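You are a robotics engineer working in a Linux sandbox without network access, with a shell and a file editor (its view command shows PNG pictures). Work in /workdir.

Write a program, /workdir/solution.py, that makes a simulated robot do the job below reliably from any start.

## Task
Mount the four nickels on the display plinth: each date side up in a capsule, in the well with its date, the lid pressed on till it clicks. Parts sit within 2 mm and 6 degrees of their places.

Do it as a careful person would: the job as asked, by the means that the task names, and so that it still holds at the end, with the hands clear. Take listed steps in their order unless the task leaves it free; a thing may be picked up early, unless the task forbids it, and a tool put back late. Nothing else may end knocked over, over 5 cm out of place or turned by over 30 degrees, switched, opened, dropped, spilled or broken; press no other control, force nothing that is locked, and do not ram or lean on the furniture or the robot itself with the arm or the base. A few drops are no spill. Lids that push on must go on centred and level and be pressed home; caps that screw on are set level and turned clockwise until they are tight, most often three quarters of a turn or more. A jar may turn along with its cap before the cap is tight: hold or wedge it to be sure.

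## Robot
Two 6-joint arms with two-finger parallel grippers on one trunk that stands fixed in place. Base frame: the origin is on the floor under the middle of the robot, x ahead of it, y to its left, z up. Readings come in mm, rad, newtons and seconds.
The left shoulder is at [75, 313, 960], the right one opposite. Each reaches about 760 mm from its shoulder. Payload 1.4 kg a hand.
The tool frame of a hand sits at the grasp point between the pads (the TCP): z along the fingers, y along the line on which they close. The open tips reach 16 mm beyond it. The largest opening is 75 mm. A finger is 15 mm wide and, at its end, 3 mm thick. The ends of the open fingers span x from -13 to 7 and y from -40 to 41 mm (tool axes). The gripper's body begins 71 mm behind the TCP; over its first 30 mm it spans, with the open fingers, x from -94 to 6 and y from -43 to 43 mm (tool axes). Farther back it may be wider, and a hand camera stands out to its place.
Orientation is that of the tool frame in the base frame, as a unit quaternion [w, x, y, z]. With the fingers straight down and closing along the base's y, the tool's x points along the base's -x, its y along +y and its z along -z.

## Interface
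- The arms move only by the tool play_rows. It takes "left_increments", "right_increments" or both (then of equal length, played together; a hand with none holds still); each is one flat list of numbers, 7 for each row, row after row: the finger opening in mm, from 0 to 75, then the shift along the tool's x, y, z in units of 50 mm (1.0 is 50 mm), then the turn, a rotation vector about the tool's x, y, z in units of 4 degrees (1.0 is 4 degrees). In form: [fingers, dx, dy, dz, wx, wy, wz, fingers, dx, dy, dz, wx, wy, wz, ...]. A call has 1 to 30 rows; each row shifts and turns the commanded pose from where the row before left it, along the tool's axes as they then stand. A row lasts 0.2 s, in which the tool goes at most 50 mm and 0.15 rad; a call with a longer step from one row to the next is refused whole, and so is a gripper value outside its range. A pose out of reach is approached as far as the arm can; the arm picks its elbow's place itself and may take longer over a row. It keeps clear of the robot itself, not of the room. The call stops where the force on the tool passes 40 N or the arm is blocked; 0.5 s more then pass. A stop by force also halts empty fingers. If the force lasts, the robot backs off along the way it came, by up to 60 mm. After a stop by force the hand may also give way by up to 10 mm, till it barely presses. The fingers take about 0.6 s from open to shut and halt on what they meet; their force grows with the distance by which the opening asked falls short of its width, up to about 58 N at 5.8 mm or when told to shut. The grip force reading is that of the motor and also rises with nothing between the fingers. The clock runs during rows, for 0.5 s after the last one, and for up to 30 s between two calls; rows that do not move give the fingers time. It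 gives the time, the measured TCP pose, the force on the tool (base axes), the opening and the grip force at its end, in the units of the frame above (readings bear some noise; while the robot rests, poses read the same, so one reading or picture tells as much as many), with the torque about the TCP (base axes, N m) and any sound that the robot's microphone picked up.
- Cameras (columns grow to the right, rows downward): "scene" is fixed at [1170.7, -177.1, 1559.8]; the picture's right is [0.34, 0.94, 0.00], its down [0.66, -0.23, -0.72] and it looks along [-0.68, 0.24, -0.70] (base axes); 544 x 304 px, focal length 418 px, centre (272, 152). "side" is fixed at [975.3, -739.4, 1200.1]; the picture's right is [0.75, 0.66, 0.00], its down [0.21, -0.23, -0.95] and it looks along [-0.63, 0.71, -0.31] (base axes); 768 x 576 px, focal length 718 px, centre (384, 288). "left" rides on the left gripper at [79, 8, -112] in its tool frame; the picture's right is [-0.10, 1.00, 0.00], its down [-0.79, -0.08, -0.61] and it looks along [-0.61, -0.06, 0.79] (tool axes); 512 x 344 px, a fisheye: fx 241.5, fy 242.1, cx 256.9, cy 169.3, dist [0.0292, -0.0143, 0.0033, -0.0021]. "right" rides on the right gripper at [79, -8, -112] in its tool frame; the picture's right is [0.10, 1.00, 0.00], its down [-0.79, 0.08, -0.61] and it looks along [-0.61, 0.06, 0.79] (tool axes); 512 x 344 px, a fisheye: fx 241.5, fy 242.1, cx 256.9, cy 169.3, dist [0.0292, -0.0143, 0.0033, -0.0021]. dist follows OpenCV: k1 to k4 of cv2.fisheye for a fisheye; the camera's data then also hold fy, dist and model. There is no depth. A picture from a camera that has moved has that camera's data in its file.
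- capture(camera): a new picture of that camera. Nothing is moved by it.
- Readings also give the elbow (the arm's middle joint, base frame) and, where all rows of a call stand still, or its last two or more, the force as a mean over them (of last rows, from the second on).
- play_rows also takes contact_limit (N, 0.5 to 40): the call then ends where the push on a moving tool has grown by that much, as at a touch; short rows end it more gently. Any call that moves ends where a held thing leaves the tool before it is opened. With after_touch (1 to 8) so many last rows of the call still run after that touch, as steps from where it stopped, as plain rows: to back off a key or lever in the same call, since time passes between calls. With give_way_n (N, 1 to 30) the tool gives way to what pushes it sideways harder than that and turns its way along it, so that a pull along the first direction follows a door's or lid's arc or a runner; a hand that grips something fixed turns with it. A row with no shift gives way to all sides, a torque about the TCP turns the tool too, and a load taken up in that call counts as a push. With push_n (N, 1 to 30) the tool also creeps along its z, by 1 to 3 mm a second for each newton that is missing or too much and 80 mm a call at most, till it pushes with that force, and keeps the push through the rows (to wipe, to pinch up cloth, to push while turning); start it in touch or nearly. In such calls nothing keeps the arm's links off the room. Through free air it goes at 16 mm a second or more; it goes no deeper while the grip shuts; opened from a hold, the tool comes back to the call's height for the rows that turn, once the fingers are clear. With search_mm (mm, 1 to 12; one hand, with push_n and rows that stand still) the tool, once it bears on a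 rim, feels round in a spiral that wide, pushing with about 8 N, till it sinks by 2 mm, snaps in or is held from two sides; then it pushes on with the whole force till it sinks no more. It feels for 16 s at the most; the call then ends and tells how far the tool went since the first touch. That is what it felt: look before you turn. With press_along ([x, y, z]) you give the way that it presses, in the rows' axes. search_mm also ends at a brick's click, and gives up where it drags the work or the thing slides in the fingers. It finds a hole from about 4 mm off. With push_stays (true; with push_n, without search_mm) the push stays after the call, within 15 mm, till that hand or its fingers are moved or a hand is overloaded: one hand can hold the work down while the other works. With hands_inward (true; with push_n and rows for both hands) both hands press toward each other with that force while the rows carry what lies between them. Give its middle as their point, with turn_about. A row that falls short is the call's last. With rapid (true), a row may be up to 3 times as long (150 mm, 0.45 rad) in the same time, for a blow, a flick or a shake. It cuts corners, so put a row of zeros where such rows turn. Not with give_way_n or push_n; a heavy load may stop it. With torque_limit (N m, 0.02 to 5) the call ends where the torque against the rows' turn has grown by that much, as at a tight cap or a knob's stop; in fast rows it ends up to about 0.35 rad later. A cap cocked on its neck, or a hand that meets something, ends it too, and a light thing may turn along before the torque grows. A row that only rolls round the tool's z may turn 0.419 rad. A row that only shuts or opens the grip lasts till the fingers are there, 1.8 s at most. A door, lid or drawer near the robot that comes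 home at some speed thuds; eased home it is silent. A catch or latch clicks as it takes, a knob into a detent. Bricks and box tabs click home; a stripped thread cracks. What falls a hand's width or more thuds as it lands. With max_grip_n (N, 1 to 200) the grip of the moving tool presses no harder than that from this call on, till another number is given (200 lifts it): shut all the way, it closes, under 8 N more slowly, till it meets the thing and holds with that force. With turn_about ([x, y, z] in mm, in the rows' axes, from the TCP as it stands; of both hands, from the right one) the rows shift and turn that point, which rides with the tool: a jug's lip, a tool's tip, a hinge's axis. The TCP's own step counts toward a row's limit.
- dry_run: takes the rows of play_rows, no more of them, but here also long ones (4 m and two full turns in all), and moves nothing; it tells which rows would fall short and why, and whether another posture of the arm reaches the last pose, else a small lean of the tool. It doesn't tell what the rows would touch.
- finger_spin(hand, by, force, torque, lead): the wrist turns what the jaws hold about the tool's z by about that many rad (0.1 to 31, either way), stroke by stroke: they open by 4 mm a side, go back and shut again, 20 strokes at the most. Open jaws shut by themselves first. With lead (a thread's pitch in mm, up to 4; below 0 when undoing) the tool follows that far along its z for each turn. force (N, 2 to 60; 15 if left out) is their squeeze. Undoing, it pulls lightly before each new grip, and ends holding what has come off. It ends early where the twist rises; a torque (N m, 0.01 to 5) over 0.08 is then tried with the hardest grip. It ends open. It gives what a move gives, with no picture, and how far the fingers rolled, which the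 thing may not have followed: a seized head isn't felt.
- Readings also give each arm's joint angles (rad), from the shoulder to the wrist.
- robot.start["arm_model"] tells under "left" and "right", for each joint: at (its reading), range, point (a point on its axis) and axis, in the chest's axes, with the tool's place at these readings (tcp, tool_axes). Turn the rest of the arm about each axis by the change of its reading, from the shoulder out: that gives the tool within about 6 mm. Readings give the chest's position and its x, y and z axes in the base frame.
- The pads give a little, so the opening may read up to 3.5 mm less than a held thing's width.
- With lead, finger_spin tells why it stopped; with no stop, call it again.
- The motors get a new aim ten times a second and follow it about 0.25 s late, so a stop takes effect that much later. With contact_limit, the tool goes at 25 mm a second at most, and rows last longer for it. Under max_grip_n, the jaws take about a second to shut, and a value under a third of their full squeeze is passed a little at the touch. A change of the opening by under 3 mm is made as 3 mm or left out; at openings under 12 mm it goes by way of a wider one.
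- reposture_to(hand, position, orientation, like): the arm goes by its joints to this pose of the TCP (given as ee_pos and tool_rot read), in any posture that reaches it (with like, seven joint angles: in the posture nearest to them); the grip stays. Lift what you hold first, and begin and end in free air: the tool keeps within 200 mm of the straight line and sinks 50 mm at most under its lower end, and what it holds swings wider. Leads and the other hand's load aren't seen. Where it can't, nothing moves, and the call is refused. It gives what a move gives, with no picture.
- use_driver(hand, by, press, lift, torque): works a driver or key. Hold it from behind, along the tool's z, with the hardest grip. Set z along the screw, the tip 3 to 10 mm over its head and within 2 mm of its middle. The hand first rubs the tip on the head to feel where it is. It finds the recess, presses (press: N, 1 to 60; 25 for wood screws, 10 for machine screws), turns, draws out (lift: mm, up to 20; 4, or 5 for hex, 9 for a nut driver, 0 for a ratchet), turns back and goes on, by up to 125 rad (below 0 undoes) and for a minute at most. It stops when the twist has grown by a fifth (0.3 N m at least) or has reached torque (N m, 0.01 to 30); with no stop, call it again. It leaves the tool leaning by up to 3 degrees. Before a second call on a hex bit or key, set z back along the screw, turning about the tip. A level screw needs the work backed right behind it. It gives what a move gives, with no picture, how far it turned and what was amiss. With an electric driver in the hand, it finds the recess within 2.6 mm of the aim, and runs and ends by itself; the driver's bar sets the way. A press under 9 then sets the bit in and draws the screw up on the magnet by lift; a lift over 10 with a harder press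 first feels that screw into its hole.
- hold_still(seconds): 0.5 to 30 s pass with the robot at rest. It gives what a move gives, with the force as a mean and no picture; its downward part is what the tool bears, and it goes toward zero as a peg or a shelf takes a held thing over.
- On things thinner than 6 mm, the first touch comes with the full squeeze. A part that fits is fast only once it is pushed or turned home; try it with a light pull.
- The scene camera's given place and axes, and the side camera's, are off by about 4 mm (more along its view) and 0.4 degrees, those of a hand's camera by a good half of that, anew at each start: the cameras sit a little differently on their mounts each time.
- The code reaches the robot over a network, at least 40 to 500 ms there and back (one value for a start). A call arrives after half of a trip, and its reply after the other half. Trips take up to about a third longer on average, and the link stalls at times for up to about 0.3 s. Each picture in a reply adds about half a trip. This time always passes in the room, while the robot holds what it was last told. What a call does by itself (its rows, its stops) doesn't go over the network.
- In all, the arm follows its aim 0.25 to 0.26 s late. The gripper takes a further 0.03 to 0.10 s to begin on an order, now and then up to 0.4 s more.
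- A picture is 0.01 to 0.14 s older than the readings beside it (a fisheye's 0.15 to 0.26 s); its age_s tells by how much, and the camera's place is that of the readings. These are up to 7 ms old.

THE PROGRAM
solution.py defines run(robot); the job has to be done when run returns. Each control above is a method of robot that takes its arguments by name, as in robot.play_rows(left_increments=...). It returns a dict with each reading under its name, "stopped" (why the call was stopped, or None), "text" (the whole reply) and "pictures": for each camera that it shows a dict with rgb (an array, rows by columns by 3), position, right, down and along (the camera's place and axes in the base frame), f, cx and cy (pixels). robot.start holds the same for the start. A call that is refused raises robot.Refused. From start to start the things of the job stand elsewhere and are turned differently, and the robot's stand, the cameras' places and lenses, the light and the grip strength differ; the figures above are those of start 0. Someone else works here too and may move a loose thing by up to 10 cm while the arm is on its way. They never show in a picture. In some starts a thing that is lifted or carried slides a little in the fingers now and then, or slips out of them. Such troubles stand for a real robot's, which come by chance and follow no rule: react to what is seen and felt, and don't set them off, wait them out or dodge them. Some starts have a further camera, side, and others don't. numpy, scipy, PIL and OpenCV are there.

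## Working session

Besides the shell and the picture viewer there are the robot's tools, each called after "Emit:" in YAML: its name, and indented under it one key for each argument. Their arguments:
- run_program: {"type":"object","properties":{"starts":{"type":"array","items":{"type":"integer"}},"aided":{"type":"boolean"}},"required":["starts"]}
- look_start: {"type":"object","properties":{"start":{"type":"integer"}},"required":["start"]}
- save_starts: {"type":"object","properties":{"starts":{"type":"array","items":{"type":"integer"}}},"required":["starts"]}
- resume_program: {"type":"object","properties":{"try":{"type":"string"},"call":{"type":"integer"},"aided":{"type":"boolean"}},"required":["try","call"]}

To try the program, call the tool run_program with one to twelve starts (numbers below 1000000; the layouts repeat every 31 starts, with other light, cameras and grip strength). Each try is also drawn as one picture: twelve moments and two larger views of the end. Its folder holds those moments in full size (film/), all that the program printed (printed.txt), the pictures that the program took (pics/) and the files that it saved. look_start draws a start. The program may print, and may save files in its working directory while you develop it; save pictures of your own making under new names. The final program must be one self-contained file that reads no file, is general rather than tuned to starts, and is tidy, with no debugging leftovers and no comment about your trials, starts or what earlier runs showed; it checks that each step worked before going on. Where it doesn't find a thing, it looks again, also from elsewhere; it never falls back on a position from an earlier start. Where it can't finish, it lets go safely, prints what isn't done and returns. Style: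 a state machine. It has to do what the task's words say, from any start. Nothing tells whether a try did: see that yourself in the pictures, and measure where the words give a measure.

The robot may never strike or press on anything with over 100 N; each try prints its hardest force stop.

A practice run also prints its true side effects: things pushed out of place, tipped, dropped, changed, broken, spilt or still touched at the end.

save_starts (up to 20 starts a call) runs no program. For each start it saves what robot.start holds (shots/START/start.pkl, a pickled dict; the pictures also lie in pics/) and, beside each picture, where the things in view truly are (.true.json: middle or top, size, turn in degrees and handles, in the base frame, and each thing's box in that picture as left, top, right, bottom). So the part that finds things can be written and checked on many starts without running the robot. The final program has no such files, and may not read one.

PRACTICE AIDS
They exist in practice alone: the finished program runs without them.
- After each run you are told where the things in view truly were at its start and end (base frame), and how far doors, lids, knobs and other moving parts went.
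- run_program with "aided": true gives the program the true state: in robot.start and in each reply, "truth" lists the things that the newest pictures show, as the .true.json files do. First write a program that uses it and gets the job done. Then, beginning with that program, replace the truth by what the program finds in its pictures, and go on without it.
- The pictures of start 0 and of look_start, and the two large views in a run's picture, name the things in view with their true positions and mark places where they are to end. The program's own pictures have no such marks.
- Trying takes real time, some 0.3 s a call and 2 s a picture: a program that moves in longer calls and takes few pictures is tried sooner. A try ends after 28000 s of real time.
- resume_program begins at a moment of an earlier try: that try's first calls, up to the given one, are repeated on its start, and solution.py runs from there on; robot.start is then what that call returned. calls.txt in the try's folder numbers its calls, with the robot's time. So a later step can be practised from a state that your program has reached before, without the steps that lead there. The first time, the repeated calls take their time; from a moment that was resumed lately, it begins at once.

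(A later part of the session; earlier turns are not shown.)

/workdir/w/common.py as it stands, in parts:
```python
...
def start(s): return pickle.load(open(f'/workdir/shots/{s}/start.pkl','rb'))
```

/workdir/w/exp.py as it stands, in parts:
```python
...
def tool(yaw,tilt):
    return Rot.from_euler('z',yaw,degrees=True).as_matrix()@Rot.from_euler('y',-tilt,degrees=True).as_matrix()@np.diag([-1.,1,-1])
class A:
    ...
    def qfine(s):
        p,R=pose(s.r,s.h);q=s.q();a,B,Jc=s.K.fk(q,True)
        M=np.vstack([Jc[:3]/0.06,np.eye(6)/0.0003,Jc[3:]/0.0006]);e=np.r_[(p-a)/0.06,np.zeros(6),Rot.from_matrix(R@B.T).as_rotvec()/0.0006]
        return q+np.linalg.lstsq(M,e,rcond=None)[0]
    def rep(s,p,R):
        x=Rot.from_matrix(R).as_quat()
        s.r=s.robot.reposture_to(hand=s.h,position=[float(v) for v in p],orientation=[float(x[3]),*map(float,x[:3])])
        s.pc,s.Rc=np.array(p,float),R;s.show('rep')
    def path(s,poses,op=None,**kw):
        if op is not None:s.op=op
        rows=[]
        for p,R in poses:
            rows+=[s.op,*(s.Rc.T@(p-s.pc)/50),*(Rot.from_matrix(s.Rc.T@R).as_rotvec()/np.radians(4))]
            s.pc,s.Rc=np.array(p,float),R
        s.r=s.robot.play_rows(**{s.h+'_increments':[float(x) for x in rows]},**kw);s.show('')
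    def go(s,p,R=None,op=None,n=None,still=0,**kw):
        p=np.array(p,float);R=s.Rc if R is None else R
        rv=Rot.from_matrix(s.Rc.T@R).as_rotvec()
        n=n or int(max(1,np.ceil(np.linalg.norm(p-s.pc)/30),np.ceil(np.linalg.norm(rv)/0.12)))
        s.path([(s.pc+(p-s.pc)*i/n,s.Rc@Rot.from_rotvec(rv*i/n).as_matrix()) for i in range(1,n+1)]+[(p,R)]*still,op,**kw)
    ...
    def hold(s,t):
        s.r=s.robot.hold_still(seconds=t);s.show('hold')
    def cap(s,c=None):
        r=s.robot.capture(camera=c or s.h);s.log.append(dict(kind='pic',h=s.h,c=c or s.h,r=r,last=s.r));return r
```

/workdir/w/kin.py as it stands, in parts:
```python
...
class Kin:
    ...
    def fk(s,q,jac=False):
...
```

View /workdir/w/m.png

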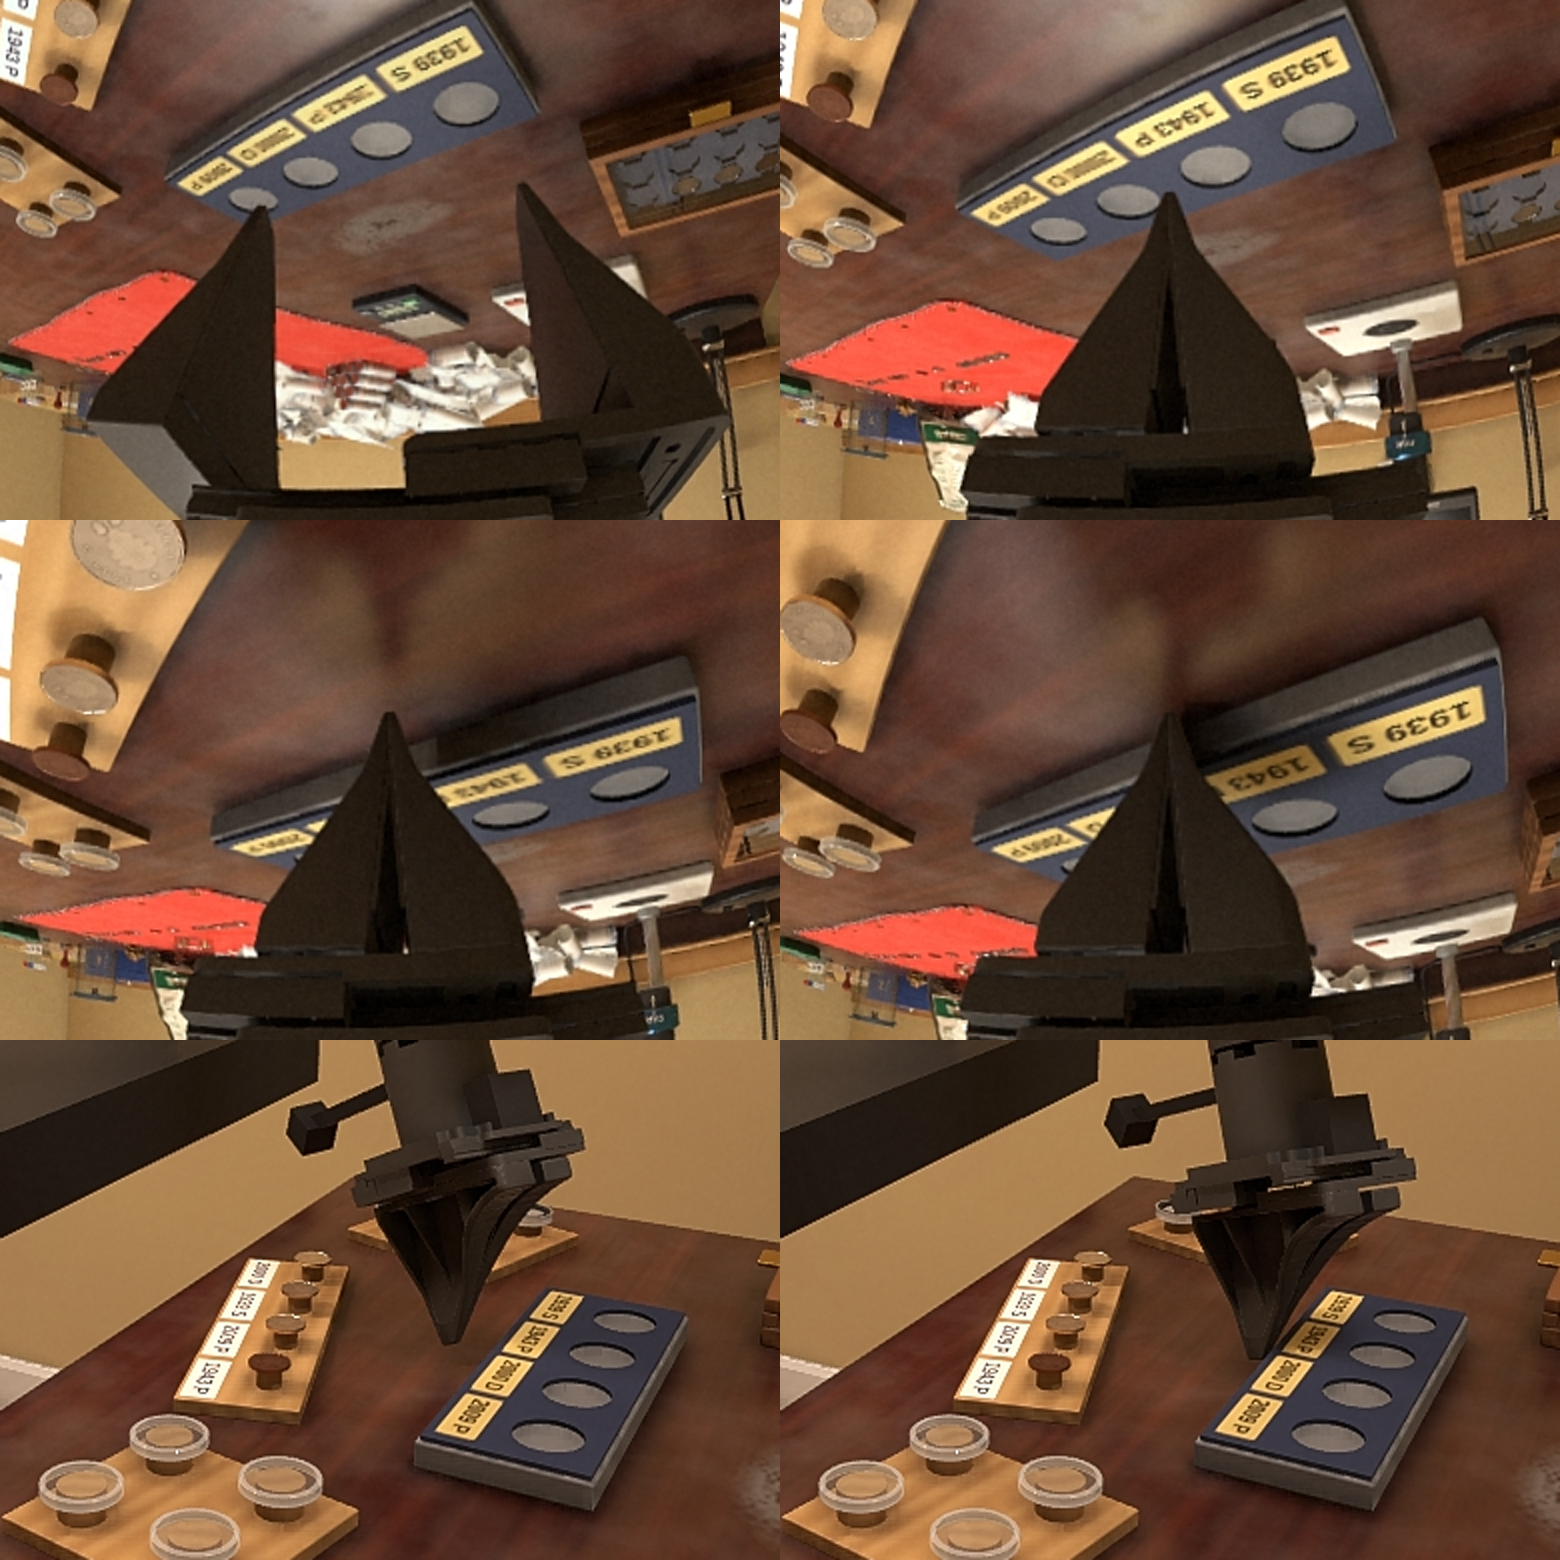

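```bash
cd /workdir && cat > solution.py <<'E'
import sys; sys.path.insert(0,'/workdir/w')
from exp import *
def run(robot):
    print(robot.start.keys())
    log=[];a=A(robot,'left',log)
    a.pc=np.array([468.,0,788]);a.Rc=tool(-33,30);a.op=0
    for i in range(14):
        a.go(a.pc+[5,0,0])
        if i%2:
            r=a.cap('scene');print([ (t['centre'],t['yaw']) for t in r['truth'] if 'plinth' in t['name']])
    a.cap();a.cap('side')
    a.go(a.pc+[-50,0,0]);a.go(a.pc+[0,0,60])
    pickle.dump(log,open('log.pkl','wb'))
E
```

```text
(no output)
```

Emit:
resume_program:
  try: "runs/005_start1"
  call: 64
  aided: true

```text
start 1: the program ran to its end; ended at 86 s after 25 calls; force stops 0; side effects: none; picture: runs/006_start1/film.png
truly, at the start (base frame, mm): display plinth middle [489.0, -5.0, 769.0], turned -90.0 degrees; coin capsule middle [351.0, 230.0, 780.0], turned -107.0 degrees; old nickel middle [334.0, 20.0, 780.0], turned -104.0 degrees; coin capsule middle [334.0, 176.0, 780.0], turned -107.0 degrees; dark war nickel middle [362.0, -76.0, 780.0], turned -79.0 degrees; coin capsule middle [408.0, 212.0, 780.0], turned -107.0 degrees; shiny nickel middle [321.0, 68.0, 780.0], turned -54.0 degrees; coin capsule middle [391.0, 158.0, 780.0], turned -107.0 degrees; modern nickel middle [348.0, -28.0, 780.0], turned -29.0 degrees; capsule lid middle [359.0, -171.0, 781.0], turned -101.0 degrees; capsule lid middle [348.0, -226.0, 781.0], turned -101.0 degrees; capsule lid middle [418.0, -182.0, 781.0], turned -101.0 degrees; capsule lid middle [407.0, -237.0, 781.0], turned -101.0 degrees; lid board middle [383.0, -204.0, 771.0], turned -101.0 degrees; find board middle [330.0, -7.0, 769.0], turned -74.0 degrees; capsule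 board middle [371.0, 194.0, 768.0], turned -107.0 degrees
truly, at the end (base frame, mm): display plinth middle [535.0, -9.0, 769.0], turned -91.0 degrees; coin capsule middle [351.0, 230.0, 780.0], turned -107.0 degrees; old nickel middle [334.0, 20.0, 780.0], turned -104.0 degrees; coin capsule middle [334.0, 176.0, 780.0], turned -107.0 degrees; dark war nickel middle [362.0, -76.0, 780.0], turned -79.0 degrees; coin capsule middle [408.0, 212.0, 780.0], turned -107.0 degrees; shiny nickel middle [321.0, 68.0, 780.0], turned -54.0 degrees; coin capsule middle [391.0, 158.0, 780.0], turned -107.0 degrees; modern nickel middle [348.0, -28.0, 780.0], turned -29.0 degrees; capsule lid middle [359.0, -171.0, 781.0], turned -101.0 degrees; capsule lid middle [348.0, -226.0, 781.0], turned -101.0 degrees; capsule lid middle [418.0, -182.0, 781.0], turned -101.0 degrees; capsule lid middle [407.0, -237.0, 781.0], turned -101.0 degrees; find board middle [330.0, -7.0, 769.0], turned -74.0 degrees; coin case lid middle [619.0, 185.0, 785.0], turned to -0.0 degrees (shut 0.0, open 105.0); capsule board middle [371.0, 194.0, 768.0], turned -107.0 degrees
truly, parts that move: coin case lid turns from 0 (shut) to 105 (open) degrees: -0 at the start, -0 to -0 on the way, -0 at the end
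right_joint angles', 'right_elbow', "left joints allow a turn about the tool's z of", 'chest position', 'chest axes', 'truth', 'pictures', 'arm_model'])
 t 69.8 cmd [473.   0. 788.] err [-33.6   0.9  -1.9] dq [ 21.91 -23.38  20.   103.89 -46.72  16.3 ] F [-9.9, 3.6, 3.3] op 0.0 40.6 
 t 70.7 cmd [478.   0. 788.] err [-38.1   1.5  -2.1] dq [ 24.37 -26.96  24.87 116.09 -51.4   18.58] F [-10.8, 3.3, 5.4] op 0.0 40.1 
[([489.0, -5.0, 769.0], -90.0)]
 t 71.9 cmd [483.   0. 788.] err [-42.4   1.7  -1.4] dq [ 26.37 -29.45  23.29 135.74 -58.71  19.09] F [-11.5, 3.3, 5.9] op 0.0 40.1 
 t 72.8 cmd [488.   0. 788.] err [-45.1   1.5  -1.6] dq [ 28.11 -30.77  24.79 144.04 -61.56  18.81] F [-12.1, 4.2, 5.0] op 0.0 40.3 
[([492.0, -5.0, 769.0], -90.0)]
 t 74.0 cmd [493.   0. 788.] err [-46.8   1.5  -1.6] dq [ 28.42 -31.96  26.76 148.31 -65.2   18.63] F [-11.9, 4.0, 5.8] op 0.0 40.6 
 t 74.9 cmd [498.   0. 788.] err [-48.7   1.5  -1.6] dq [ 28.79 -33.23  28.73 153.26 -68.94  18.79] F [-12.2, 3.4, 6.5] op 0.0 40.5 
[([498.0, -6.0, 769.0], -90.0)]
 t 76.1 cmd [503.   0. 788.] err [-49.2   1.3  -1.4] dq [ 28.88 -33.32  27.82 157.34 -69.94  18.36] F [-12.4, 3.9, 5.2] op 0.0 40.8 
 t 77.0 cmd [508.   0. 788.] err [-49.9   0.9  -1.3] dq [ 29.14 -31.55  23.57 164.49 -70.73  17.77] F [-12.0, 4.8, 5.8] op 0.0 40.2 
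[([506.0, -7.0, 769.0], -90.0)]
 t 78.2 cmd [513.   0. 788.] err [-51.4   0.8  -1.2] dq [ 29.82 -35.59  31.44 161.87 -72.61  17.74] F [-13.2, 4.6, 7.1] op 0.0 40.2 
 t 79.1 cmd [518.   0. 788.] err [-51.2   0.3  -0.9] dq [ 29.19 -34.41  27.85 165.35 -73.6   18.97] F [-12.0, 3.5, 6.4] op 0.0 40.2 
[([514.0, -7.0, 769.0], -90.0)]
 t 80.3 cmd [523.   0. 788.] err [-51.6   0.3  -0.7] dq [ 29.21 -37.47  33.49 161.91 -73.19  17.91] F [-12.0, 4.3, 6.8] op 0.0 40.4 
 t 81.2 cmd [528.   0. 788.] err [-50.9  -0.3  -0.9] dq [ 29.2  -33.04  26.51 165.6  -71.77  17.92] F [-13.7, 6.4, 4.3] op 0.0 40.5 
[([525.0, -8.0, 769.0], -91.0)]
 t 82.3 cmd [533.   0. 788.] err [-50.7  -0.8  -0.4] dq [ 29.17 -33.89  26.48 165.39 -71.1   19.08] F [-13.4, 2.8, 6.6] op 0.0 40.3 
 t 83.2 cmd [538.   0. 788.] err [-51.1  -1.7  -0.6] dq [ 30.03 -35.39  30.98 160.93 -71.69  19.65] F [-11.1, 2.9, 5.4] op 0.0 40.5 
[([534.0, -9.0, 769.0], -91.0)]
 t 85.2 cmd [488.   0. 788.] err [-4.  -3.4 -0.5] dq [ -1.11   5.39 -12.41  20.21 -34.97  -2.69] F [3.1, -3.7, 2.3] op 0.0 40.4 
 t 86.3 cmd [488.   0. 848.] err [ -3.7  -0.1 -11.6] dq [  1.17  18.28  10.31 -10.53 -10.42  -2.51] F [-1.1, 0.0, -2.1] op 0.0 41.0
```

```bash
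cd /workdir; cat $(ls -d runs/* | tail -1)/printed.txt | cut -c1-250
```

```text
dict_keys(['stopped', 'text', 'time_s', 'left_ee_pos', 'left_tool_rot', 'left_contact_force', 'left_wrist_torque', 'left_opening', 'left_finger_force', 'left_joint angles', 'left_elbow', 'right_ee_pos', 'right_tool_rot', 'right_contact_force', 'right
 t 69.8 cmd [473.   0. 788.] err [-33.6   0.9  -1.9] dq [ 21.91 -23.38  20.   103.89 -46.72  16.3 ] F [-9.9, 3.6, 3.3] op 0.0 40.6 
 t 70.7 cmd [478.   0. 788.] err [-38.1   1.5  -2.1] dq [ 24.37 -26.96  24.87 116.09 -51.4   18.58] F [-10.8, 3.3, 5.4] op 0.0 40.1 
[([489.0, -5.0, 769.0], -90.0)]
 t 71.9 cmd [483.   0. 788.] err [-42.4   1.7  -1.4] dq [ 26.37 -29.45  23.29 135.74 -58.71  19.09] F [-11.5, 3.3, 5.9] op 0.0 40.1 
 t 72.8 cmd [488.   0. 788.] err [-45.1   1.5  -1.6] dq [ 28.11 -30.77  24.79 144.04 -61.56  18.81] F [-12.1, 4.2, 5.0] op 0.0 40.3 
[([492.0, -5.0, 769.0], -90.0)]
 t 74.0 cmd [493.   0. 788.] err [-46.8   1.5  -1.6] dq [ 28.42 -31.96  26.76 148.31 -65.2   18.63] F [-11.9, 4.0, 5.8] op 0.0 40.6 
 t 74.9 cmd [498.   0. 788.] err [-48.7   1.5  -1.6] dq [ 28.79 -33.23  28.73 153.26 -68.94  18.79] F [-12.2, 3.4, 6.5] op 0.0 40.5 
[([498.0, -6.0, 769.0], -90.0)]
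 t 76.1 cmd [503.   0. 788.] err [-49.2   1.3  -1.4] dq [ 28.88 -33.32  27.82 157.34 -69.94  18.36] F [-12.4, 3.9, 5.2] op 0.0 40.8 
 t 77.0 cmd [508.   0. 788.] err [-49.9   0.9  -1.3] dq [ 29.14 -31.55  23.57 164.49 -70.73  17.77] F [-12.0, 4.8, 5.8] op 0.0 40.2 
[([506.0, -7.0, 769.0], -90.0)]
 t 78.2 cmd [513.   0. 788.] err [-51.4   0.8  -1.2] dq [ 29.82 -35.59  31.44 161.87 -72.61  17.74] F [-13.2, 4.6, 7.1] op 0.0 40.2 
 t 79.1 cmd [518.   0. 788.] err [-51.2   0.3  -0.9] dq [ 29.19 -34.41  27.85 165.35 -73.6   18.97] F [-12.0, 3.5, 6.4] op 0.0 40.2 
[([514.0, -7.0, 769.0], -90.0)]
 t 80.3 cmd [523.   0. 788.] err [-51.6   0.3  -0.7] dq [ 29.21 -37.47  33.49 161.91 -73.19  17.91] F [-12.0, 4.3, 6.8] op 0.0 40.4 
 t 81.2 cmd [528.   0. 788.] err [-50.9  -0.3  -0.9] dq [ 29.2  -33.04  26.51 165.6  -71.77  17.92] F [-13.7, 6.4, 4.3] op 0.0 40.5 
[([525.0, -8.0, 769.0], -91.0)]
 t 82.3 cmd [533.   0. 788.] err [-50.7  -0.8  -0.4] dq [ 29.17 -33.89  26.48 165.39 -71.1   19.08] F [-13.4, 2.8, 6.6] op 0.0 40.3 
 t 83.2 cmd [538.   0. 788.] err [-51.1  -1.7  -0.6] dq [ 30.03 -35.39  30.98 160.93 -71.69  19.65] F [-11.1, 2.9, 5.4] op 0.0 40.5 
[([534.0, -9.0, 769.0], -91.0)]
 t 85.2 cmd [488.   0. 788.] err [-4.  -3.4 -0.5] dq [ -1.11   5.39 -12.41  20.21 -34.97  -2.69] F [3.1, -3.7, 2.3] op 0.0 40.4 
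 t 86.3 cmd [488.   0. 848.] err [ -3.7  -0.1 -11.6] dq [  1.17  18.28  10.31 -10.53 -10.42  -2.51] F [-1.1, 0.0, -2.1] op 0.0 41.0 
```

```bash
cd /workdir && cat > solution.py <<'E'
import sys; sys.path.insert(0,'/workdir/w')
from exp import *
def run(robot):
    log=[];a=A(robot,'left',log)
    rng=np.random.default_rng(0)
    D=np.array([4.5,13,7,10,9,9])*1e-3
    out=[]
    for P,T in (([430,160,880],tool(-21,10)),([600,100,860],tool(-20,35))):
        a.rep(P,T);a.hold(.5)
        q0=a.qc.copy()
        for i in range(90):
            q=a.qfine()
            sg=np.where(np.abs(q-q0)>3*D,np.sign(q0-q),rng.choice([-1,1],6))
            amp=sg*D*rng.uniform(.7,2.4,6)
            k=1 if i<55 else 2
            rest=q+sg*np.maximum(np.abs(amp)-1.3*D,0)*.7
            a.path([a.K.fk(q+amp)]*k+[a.K.fk(rest)])
            out.append((P[0],k,q,amp,rest,a.qfine(),a.r['left_wrist_torque'],a.r['left_contact_force']))
            if i%10==0:a.cap()
    pickle.dump((log,out),open('log.pkl','wb'))
E
```

```text
(no output)
```

Emit:
run_program:
  starts: [1]

```text
start 1: the program ran to its end; ended at 225 s after 202 calls; force stops 0; side effects: none; picture: runs/007_start1/film.png
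truly, at the start (base frame, mm): display plinth middle [489.0, -5.0, 769.0], turned -90.0 degrees; coin capsule middle [351.0, 230.0, 780.0], turned -107.0 degrees; old nickel middle [334.0, 20.0, 780.0], turned -104.0 degrees; coin capsule middle [334.0, 176.0, 780.0], turned -107.0 degrees; dark war nickel middle [362.0, -76.0, 780.0], turned -79.0 degrees; coin capsule middle [408.0, 212.0, 780.0], turned -107.0 degrees; shiny nickel middle [321.0, 68.0, 780.0], turned -54.0 degrees; coin capsule middle [391.0, 158.0, 780.0], turned -107.0 degrees; modern nickel middle [348.0, -28.0, 780.0], turned -29.0 degrees; capsule lid middle [359.0, -171.0, 781.0], turned -101.0 degrees; capsule lid middle [348.0, -226.0, 781.0], turned -101.0 degrees; capsule lid middle [418.0, -182.0, 781.0], turned -101.0 degrees; capsule lid middle [407.0, -237.0, 781.0], turned -101.0 degrees; lid board middle [383.0, -204.0, 771.0], turned -101.0 degrees; find board middle [330.0, -7.0, 769.0], turned -74.0 degrees; capsule board middle [371.0, 194.0, 768.0], turned -107.0 degrees
truly, at the end (base frame, mm): display plinth middle [489.0, -5.0, 769.0], turned -90.0 degrees; coin capsule middle [351.0, 230.0, 780.0], turned -107.0 degrees; old nickel middle [334.0, 20.0, 780.0], turned -104.0 degrees; coin capsule middle [334.0, 176.0, 780.0], turned -107.0 degrees; dark war nickel middle [362.0, -76.0, 780.0], turned -79.0 degrees; coin capsule middle [408.0, 212.0, 780.0], turned -107.0 degrees; shiny nickel middle [321.0, 68.0, 780.0], turned -54.0 degrees; coin capsule middle [391.0, 158.0, 780.0], turned -107.0 degrees; modern nickel middle [348.0, -28.0, 780.0], turned -29.0 degrees; capsule lid middle [359.0, -171.0, 781.0], turned -101.0 degrees; capsule lid middle [348.0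, -226.0, 781.0], turned -101.0 degrees; capsule lid middle [418.0, -182.0, 781.0], turned -101.0 degrees; capsule lid middle [407.0, -237.0, 781.0], turned -101.0 degrees; coin case lid middle [619.0, 185.0, 785.0], turned to -0.0 degrees (shut 0.0, open 105.0); nickel middle [652.0, 169.0, 773.0], turned -70.0 degrees; coin case middle [620.0, 185.0, 770.0], turned -90.0 degrees
truly, parts that move: coin case lid turns from 0 (shut) to 105 (open) degrees: -0 at the start, -0 to -0 on the way, -0 at the end
54] err [-2.86  0.74 -2.44] dq [ 0.25 -0.79  7.26  4.46 -0.52 -0.03] F [-0.1, 0.7, 0.5] op 75.0 0.2 
 t 202.1 cmd [594.37 108.76 840.49] err [ 0.63 -0.06  1.11] dq [-1.08 -4.17  5.76 -8.18 -3.62 -3.54] F [-0.4, 0.5, 0.0] op 75.0 0.1 
 t 203.4 cmd [594.47 109.2  837.78] err [0.23 0.8  0.12] dq [-2.26 -1.02  1.83 -1.98 -1.96  2.63] F [0.8, -0.5, -0.3] op 75.0 0.0 
 t 204.7 cmd [595.72 111.06 837.56] err [ 1.38 -0.16  1.14] dq [-0.48 -1.15  0.01 -5.73  0.32  1.68] F [2.4, -1.0, 0.1] op 75.0 0.0 
 t 206.0 cmd [597.41 111.68 837.52] err [-1.21  1.32 -0.52] dq [-0.8  -2.91  5.8   1.18  0.05 -7.43] F [-1.0, 0.3, -0.1] op 75.0 0.0 
 t 207.4 cmd [596.63 111.52 840.65] err [-0.03  0.68 -0.65] dq [-0.58  1.04  0.18  0.03  1.79  0.1 ] F [-3.5, 1.4, -0.4] op 75.0 0.0 
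 t 208.8 cmd [597.43 114.19 840.07] err [-0.53  0.71  0.63] dq [-0.05 -0.61 -2.71  6.93  3.19  2.05] F [-4.0, 1.5, -1.3] op 75.0 0.1 
 t 210.2 cmd [597.63 114.65 844.17] err [1.47 0.75 0.33] dq [ -2.68   4.61 -10.15   5.44  -1.82  -0.46] F [-3.4, 0.9, -0.6] op 75.0 0.0 
 t 211.5 cmd [599.23 112.74 849.74] err [-1.83  0.56 -2.94] dq [-1.49  6.72 -5.   10.74 -5.34  0.06] F [-2.5, 0.9, -0.5] op 75.0 0.2 
 t 212.8 cmd [596.94 114.57 845.54] err [-1.34  1.03 -1.24] dq [0.23 0.6  1.79 4.04 4.64 1.3 ] F [-2.7, 1.4, 0.1] op 75.0 0.0 
 t 214.3 cmd [597.22 116.51 845.61] err [ 0.18 -0.31 -0.01] dq [-1.35 -0.31  1.29 -2.58 -6.5  -0.68] F [1.6, -0.5, -1.1] op 75.0 0.1 
 t 215.7 cmd [598.39 114.52 846.16] err [ 0.31  0.78 -0.66] dq [-2.53 -0.86  4.62 -5.41 -3.25  0.48] F [-4.1, 0.9, -0.6] op 75.0 0.0 
 t 217.0 cmd [598.5  113.85 846.91] err [ 0.4  -0.35 -0.71] dq [ 0.55  1.89  0.09 -3.65  1.21  1.86] F [0.9, -0.1, 0.6] op 75.0 0.2 
 t 218.3 cmd [599.99 113.12 851.71] err [ 0.11  1.78 -0.51] dq [-2.52  0.26  0.75  0.91  2.28  1.36] F [3.2, -0.7, 1.0] op 75.0 0.0 
 t 219.6 cmd [601.53 113.85 851.94] err [ 0.27 -1.05  0.06] dq [-0.13 -0.91  2.84 -5.26 -6.47 -3.27] F [-0.8, 0.8, 0.4] op 75.0 0.2 
 t 220.9 cmd [603.22 113.13 852.59] err [-0.12 -0.43 -0.09] dq [ 0.25 -0.5   0.99 -0.66 -2.13  0.19] F [-1.6, 0.5, 0.3] op 75.0 0.1 
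 t 222.2 cmd [602.44 111.86 848.18] err [ 0.26 -0.26  1.52] dq [ 0.65 -4.28  4.16 -5.08 -0.73 -7.32] F [1.0, 0.1, 0.5] op 75.0 0.0 
 t 223.5 cmd [602.86 109.81 847.69] err [-1.16 -0.41 -0.09] dq [-0.8  -0.96  1.11  3.2  -5.86  5.81] F [-2.7, -0.4, -0.5] op 75.0 0.1 
 t 224.8 cmd [601.87 109.75 847.51] err [-0.77  1.85 -1.21] dq [-2.28 -0.24  3.36  1.42  0.93  0.54] F [-1.3, -0.9, -0.9] op 75.0 0.0
```

```bash
cd /workdir; python3 -c "import matplotlib; print(matplotlib.__version__)"; ls runs
```

```text
003_start1
004_start1
005_start1
006_start1
007_start1Traceback (most recent call last):
  File "<string>", line 1, in <module>
    import matplotlib; print(matplotlib.__version__)
    ^^^^^^^^^^^^^^^^^
ModuleNotFoundError: No module named 'matplotlib'
```

```bash
cd /workdir && cat > w/plot.py <<'E'
import cv2,numpy as np
def scatter(series,xr,yr,title='',size=(520,400),xs=None,ys=None,line=False):
    W,H=size;im=np.full((H,W,3),255,np.uint8)
    f=lambda x,y:(int(30+(x-xr[0])/(xr[1]-xr[0])*(W-40)),int(H-20-(y-yr[0])/(yr[1]-yr[0])*(H-40)))
    xs=xs or (xr[1]-xr[0])/10;ys=ys or (yr[1]-yr[0])/10
    for x in np.arange(xr[0],xr[1]+1e-9,xs):
        cv2.line(im,f(x,yr[0]),f(x,yr[1]),(225,225,225));cv2.putText(im,'%.3g'%x,(f(x,yr[0])[0]-8,H-5),0,.35,(0,0,0))
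    for y in np.arange(yr[0],yr[1]+1e-9,ys):
        cv2.line(im,f(xr[0],y),f(xr[1],y),(225,225,225));cv2.putText(im,'%.3g'%y,(0,f(xr[0],y)[1]+4),0,.35,(0,0,0))
    C=[(0,0,220),(220,0,0),(0,160,0),(0,150,220),(180,0,180),(0,0,0)]
    for k,(X,Y) in enumerate(series):
        P=[f(x,y) for x,y in zip(X,Y) if np.isfinite(x+y)]
        if line: cv2.polylines(im,[np.array(P)],False,C[k%6],1,cv2.LINE_AA)
        else:
            for p in P: cv2.circle(im,p,2,C[k%6],-1)
    cv2.putText(im,title,(40,14),0,.5,(0,0,0))
    return im
def grid(ims,n):
    ims=list(ims);h=max(i.shape[0] for i in ims);w=max(i.shape[1] for i in ims)
    ims=[cv2.copyMakeBorder(i,0,h-i.shape[0],0,w-i.shape[1],cv2.BORDER_CONSTANT) for i in ims]
    while len(ims)%n: ims.append(np.zeros_like(ims[0]))
    return np.vstack([np.hstack(ims[i:i+n]) for i in range(0,len(ims),n)])
E
python3 -c "
import sys; sys.path.insert(0,'w')
from plot import *
import pickle
log,out=pickle.load(open('runs/007_start1/log.pkl','rb'))
ims=[]
for j in range(6):
    S=[]
    for P in (430,600):
        for k in (1,2):
            o=[x for x in out if x[0]==P and x[1]==k]
            S.append(([x[3][j]*1e3 for x in o],[(x[5]-x[2])[j]*1e3 for x in o]))
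    r=[12,32,18,24,24,24][j]
    ims.append(scatter(S,(-r,r),(-r*.75,r*.75),f'joint {j}',size=(600,460),xs=r/4,ys=r/8))
cv2.imwrite('w/m.png',grid(ims,3))
"
```

```text
(no output)
```

View /workdir/w/m.png

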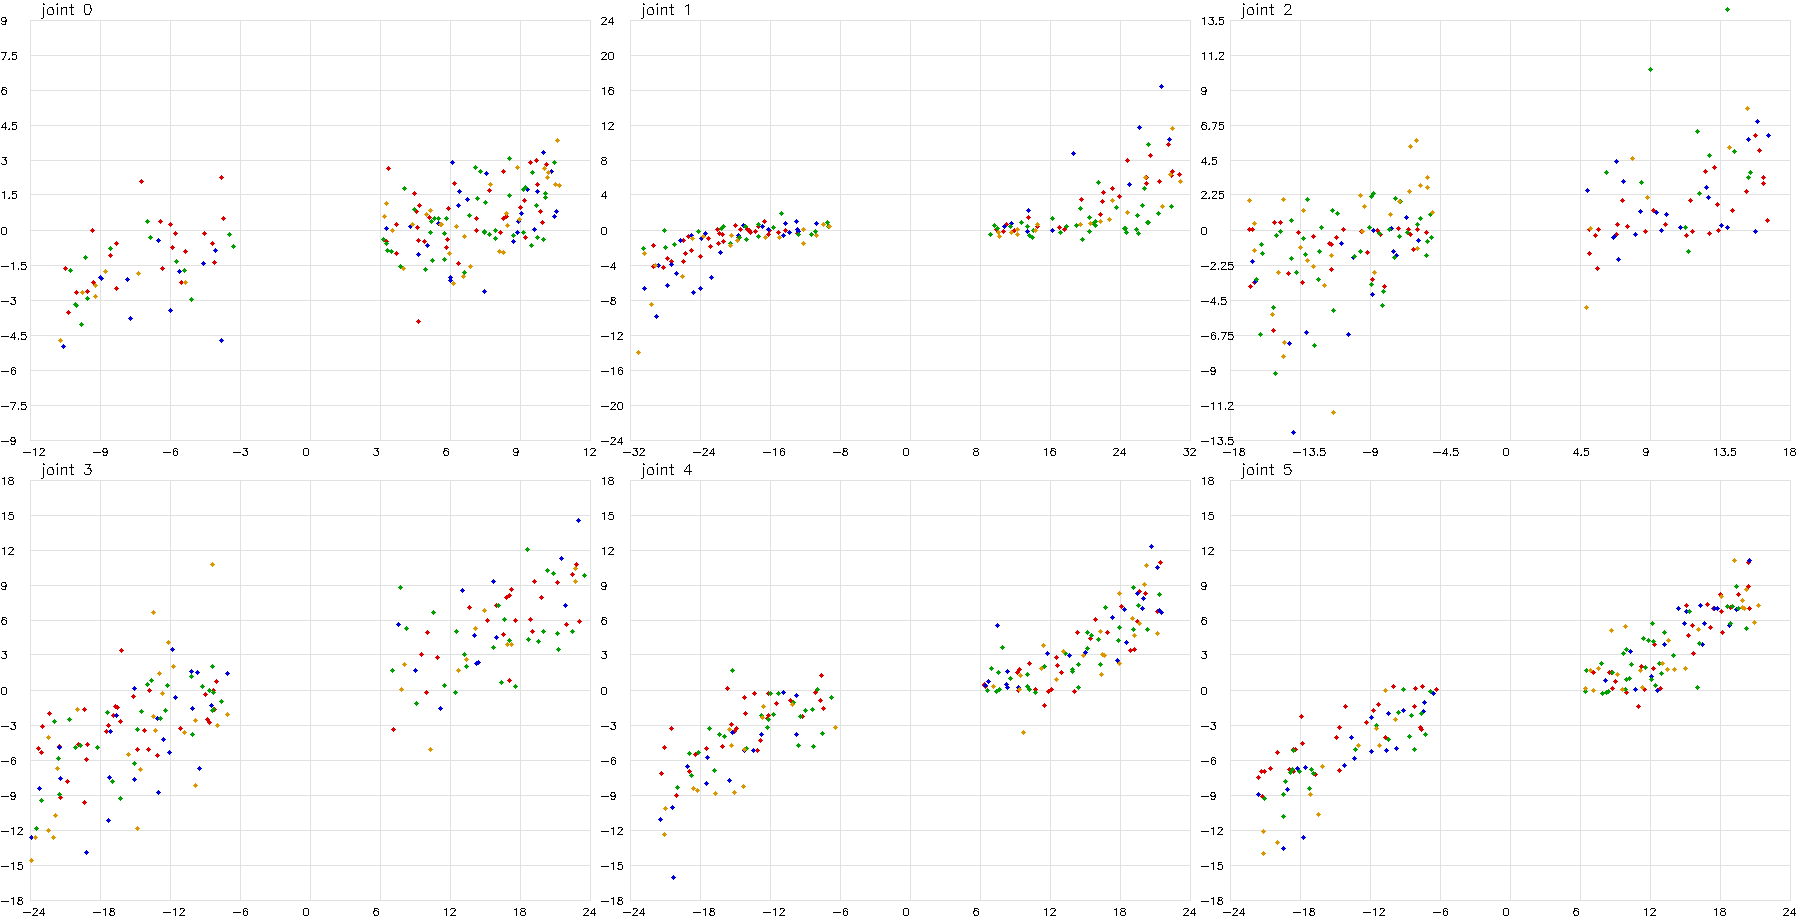

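```bash
cd /workdir && cat > solution.py <<'E'
import sys; sys.path.insert(0,'/workdir/w')
from exp import *
def run(robot):
    log=[];a=A(robot,'left',log);b=A(robot,'right',log)
    def view(a,P,yaw,tilt,op=75):
        a.go(P,tool(yaw,tilt),op=op,still=2);a.cap()
    def camat(a,C,yaw,tilt):
        R=tool(yaw,tilt);a.go(np.array(C)-R@[79,0,-112],R,still=2);a.cap()
    a.rep([400,194,880],tool(0,0))
    view(a,[420,194,840],0,0);view(a,[400,150,830],-60,5);view(a,[380,240,830],50,10);view(a,[410,190,830],-15,30)
    a.go(a.pc+[0,0,60])
    camat(a,[285,176,835],0,35);camat(a,[355,158,822],0,45)
    a.go(a.pc+[0,0,60])
    view(a,[400,0,860],0,0);view(a,[380,0,825],10,0);view(a,[370,-30,825],-50,10);view(a,[370,0,830],0,30)
    a.go(a.pc+[0,0,60])
    camat(a,[300,20,820],0,45)
    a.go(a.pc+[0,0,60])
    view(a,[540,-5,860],-10,25);view(a,[540,30,830],-30,25);view(a,[520,-40,830],-70,25);
    camat(a,[455,20,825],-10,50)
    a.go(a.pc+[0,0,60])
    a.go([400,150,900],tool(0,0))
    for op in (75,60,45,35,21,10,0):
        a.go(a.pc,op=op,still=4);a.cap()
    a.go([350,200,950],tool(0,0),op=75)
    b.rep([420,-204,880],tool(0,0))
    view(b,[430,-204,840],0,0);view(b,[400,-160,830],60,5);view(b,[400,-240,830],-50,10);view(b,[420,-200,830],15,30)
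    b.go(b.pc+[0,0,60])
    camat(b,[310,-171,835],0,35);camat(b,[380,-182,822],0,45)
    b.go(b.pc+[0,0,60])
    view(b,[400,0,860],0,10);view(b,[370,30,825],50,10);
    view(b,[540,-5,860],10,25);view(b,[540,-30,830],30,25);view(b,[520,40,830],70,25)
    b.go(b.pc+[0,0,60])
    b.go([400,-150,900],tool(0,0))
    for op in (75,60,45,35,21,10,0):
        b.go(b.pc,op=op,still=4);b.cap()
    pickle.dump(log,open('log.pkl','wb'))
E
```

```text
(no output)
```

Emit:
run_program:
  starts: [1]
  aided: true

```text
start 1: the program ran to its end; ended at 119 s after 93 calls; force stops 0; side effects: none; picture: runs/008_start1/film.png
truly, at the start (base frame, mm): display plinth middle [489.0, -5.0, 769.0], turned -90.0 degrees; coin capsule middle [351.0, 230.0, 780.0], turned -107.0 degrees; old nickel middle [334.0, 20.0, 780.0], turned -104.0 degrees; coin capsule middle [334.0, 176.0, 780.0], turned -107.0 degrees; dark war nickel middle [362.0, -76.0, 780.0], turned -79.0 degrees; coin capsule middle [408.0, 212.0, 780.0], turned -107.0 degrees; shiny nickel middle [321.0, 68.0, 780.0], turned -54.0 degrees; coin capsule middle [391.0, 158.0, 780.0], turned -107.0 degrees; modern nickel middle [348.0, -28.0, 780.0], turned -29.0 degrees; capsule lid middle [359.0, -171.0, 781.0], turned -101.0 degrees; capsule lid middle [348.0, -226.0, 781.0], turned -101.0 degrees; capsule lid middle [418.0, -182.0, 781.0], turned -101.0 degrees; capsule lid middle [407.0, -237.0, 781.0], turned -101.0 degrees; lid board middle [383.0, -204.0, 771.0], turned -101.0 degrees; find board middle [330.0, -7.0, 769.0], turned -74.0 degrees; capsule board middle [371.0, 194.0, 768.0], turned -107.0 degrees
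truly, at the end (base frame, mm): display plinth middle [489.0, -5.0, 769.0], turned -90.0 degrees; coin capsule middle [352.0, 230.0, 780.0], turned -108.0 degrees; old nickel middle [334.0, 20.0, 780.0], turned -104.0 degrees; coin capsule middle [335.0, 177.0, 780.0], turned -108.0 degrees; dark war nickel middle [362.0, -76.0, 780.0], turned -79.0 degrees; coin capsule middle [396.0, 211.0, 779.0], turned -119.0 degrees; shiny nickel middle [321.0, 68.0, 780.0], turned -54.0 degrees; coin capsule middle [392.0, 159.0, 780.0], turned -108.0 degrees; modern nickel middle [348.0, -28.0, 780.0], turned -29.0 degrees; capsule lid middle [359.0, -171.0, 781.0], turned -101.0 degrees; capsule lid middle [348.0, -226.0, 781.0], turned -101.0 degrees; capsule lid middle [418.0, -182.0, 781.0], turned -101.0 degrees; capsule lid middle [407.0, -237.0, 781.0], turned -101.0 degrees; lid board middle [383.0, -204.0, 771.0], turned -101.0 degrees; capsule board middle [372.0, 194.0, 768.0], turned -108.0 degrees; find board middle [330.0, -7.0, 769.0], turned -74.0 degrees
truly, parts that move: coin case lid turns from 0 (shut) to 105 (open) degrees: -0 at the start, -0 to -0 on the way, -0 at the end; microscope power button slides from 0 (shut) to 2 (open) mm: -0 at the start, -0 to -0 on the way, -0 at the end; scale tare button slides from 0 (shut) to 2 (open) mm: -0 at the start, -0 to -0 on the way, -0 at the end; scale power button slides from 0 (shut) to 2 (open) mm: -0 at the start, -0 to -0 on the way, -0 at the end
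, -2.5] op 75.0 0.1 
 t 83.9 cmd [ 438.95 -171.    788.57] err [3.45 0.5  6.43] dq [ -5.35 -11.78 -15.9   22.35  -9.79  -5.26] F [0.4, -1.2, 2.2] op 75.0 0.1 
 t 85.9 cmd [ 515.06 -182.    798.67] err [-4.56  1.7   2.93] dq [  5.35 -17.46   6.7   21.41  -0.71  11.33] F [-2.7, -0.7, 1.6] op 75.0 0.1 
 t 87.3 cmd [ 515.06 -182.    858.67] err [-2.56  0.6  -6.47] dq [ 1.51 10.31  8.57 -8.26 -2.65  6.26] F [-2.5, -0.4, -2.0] op 75.0 0.1 
 t 90.0 cmd [400.   0. 860.] err [ 1.5 -2.2  1.7] dq [ -3.71 -13.04  15.75 -12.77   4.39  -8.71] F [-3.9, -3.3, -0.2] op 75.0 0.0 
 t 93.0 cmd [370.  30. 825.] err [ 2.7 -0.2  5.7] dq [ -2.99 -11.72  -2.74   3.08   7.45   9.87] F [0.1, 0.4, 0.7] op 75.0 0.3 
 t 95.8 cmd [540.  -5. 860.] err [-0.1  2.8  4.6] dq [ 2.17 -9.37  2.32 -4.68 -9.33 -9.41] F [-9.3, -5.1, -1.1] op 75.0 0.1 
 t 97.8 cmd [540. -30. 830.] err [-1.1  0.8 -6.9] dq [  3.27  24.37 -22.51  15.25   5.01   5.99] F [1.6, 1.3, -0.8] op 75.0 0.0 
 t 100.4 cmd [520.  40. 830.] err [ 2.5 -2.3  4.9] dq [ -4.48 -22.43  27.36 -16.95   6.36  10.23] F [-7.3, -3.8, -0.8] op 75.0 0.1 
 t 101.6 cmd [520.  40. 890.] err [  0.7  -3.  -30.3] dq [ -3.85  54.42  -0.21 -65.46   5.82   8.45] F [-3.9, -2.5, 0.5] op 75.0 0.1  right hand out of reach, approached as far as the arm can: row 1 (row 1: the arm can't take that pose from this posture; short by 7.0 mm and 0.0 rad)
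 t 104.5 cmd [ 400. -150.  900.] err [  0.1   3.7 -41.6] dq [   7.59   46.23   95.61 -141.45   -5.13   -7.13] F [5.4, 3.1, -0.8] op 75.0 0.0 
 t 106.2 cmd [ 400. -150.  900.] err [ -1.    3.1 -41.8] dq [   7.35   45.21   99.33 -140.84   -4.99   -7.21] F [3.1, 1.2, -0.2] op 75.0 0.1 
 t 108.2 cmd [ 400. -150.  900.] err [ -1.1   1.8 -41.5] dq [   2.96   44.91   99.23 -137.86   -6.93   -5.25] F [2.0, 0.6, -0.2] op 60.0 0.0 
 t 110.4 cmd [ 400. -150.  900.] err [ -1.2   1.8 -41.6] dq [   3.03   45.04   99.42 -137.83   -6.88   -4.46] F [2.9, 1.5, -0.1] op 45.0 0.0 
 t 112.6 cmd [ 400. -150.  900.] err [ -1.3   1.8 -41.4] dq [   3.1    43.91  100.   -137.76   -6.88   -4.44] F [2.5, 0.5, 0.3] op 35.0 0.1 
 t 114.8 cmd [ 400. -150.  900.] err [ -1.6   1.7 -41.7] dq [   3.58   43.73  101.53 -138.24   -5.48   -4.28] F [3.0, 1.0, -0.3] op 21.0 0.0 
 t 116.8 cmd [ 400. -150.  900.] err [ -1.9   1.2 -41.8] dq [   2.79   43.8   102.21 -137.56   -5.44   -4.12] F [0.5, 1.3, -0.3] op 9.9 0.0 
 t 119.0 cmd [ 400. -150.  900.] err [ -1.9   1.1 -41.7] dq [   2.63   43.61  102.23 -137.41   -5.37   -4.17] F [0.8, 1.5, 0.2] op 0.0 46.0
```

```bash
cd /workdir; grep -n reach runs/008_start1/printed.txt | cut -c1-300; python3 -c "
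import sys; sys.path.insert(0,'w')
from plot import *
import pickle
log=pickle.load(open('runs/008_start1/log.pkl','rb'))
P=[l['r']['pictures'][l['c']]['rgb'][:,:,::-1].copy() for l in log if l['kind']=='pic']
for i,p in enumerate(P): cv2.putText(p,str(i),(5,20),0,.7,(0,255,0),2)
print(len(P))
cv2.imwrite('w/m.png',grid(P[:15]+P[22:31],4))
"
```

```text
45: t 101.6 cmd [520.  40. 890.] err [  0.7  -3.  -30.3] dq [ -3.85  54.42  -0.21 -65.46   5.82   8.45] F [-3.9, -2.5, 0.5] op 75.0 0.1  right hand out of reach, approached as far as the arm can: row 1 (row 1: the arm can't take that pose from this posture; short by 7.0 mm and 0.0 rad)
40
```

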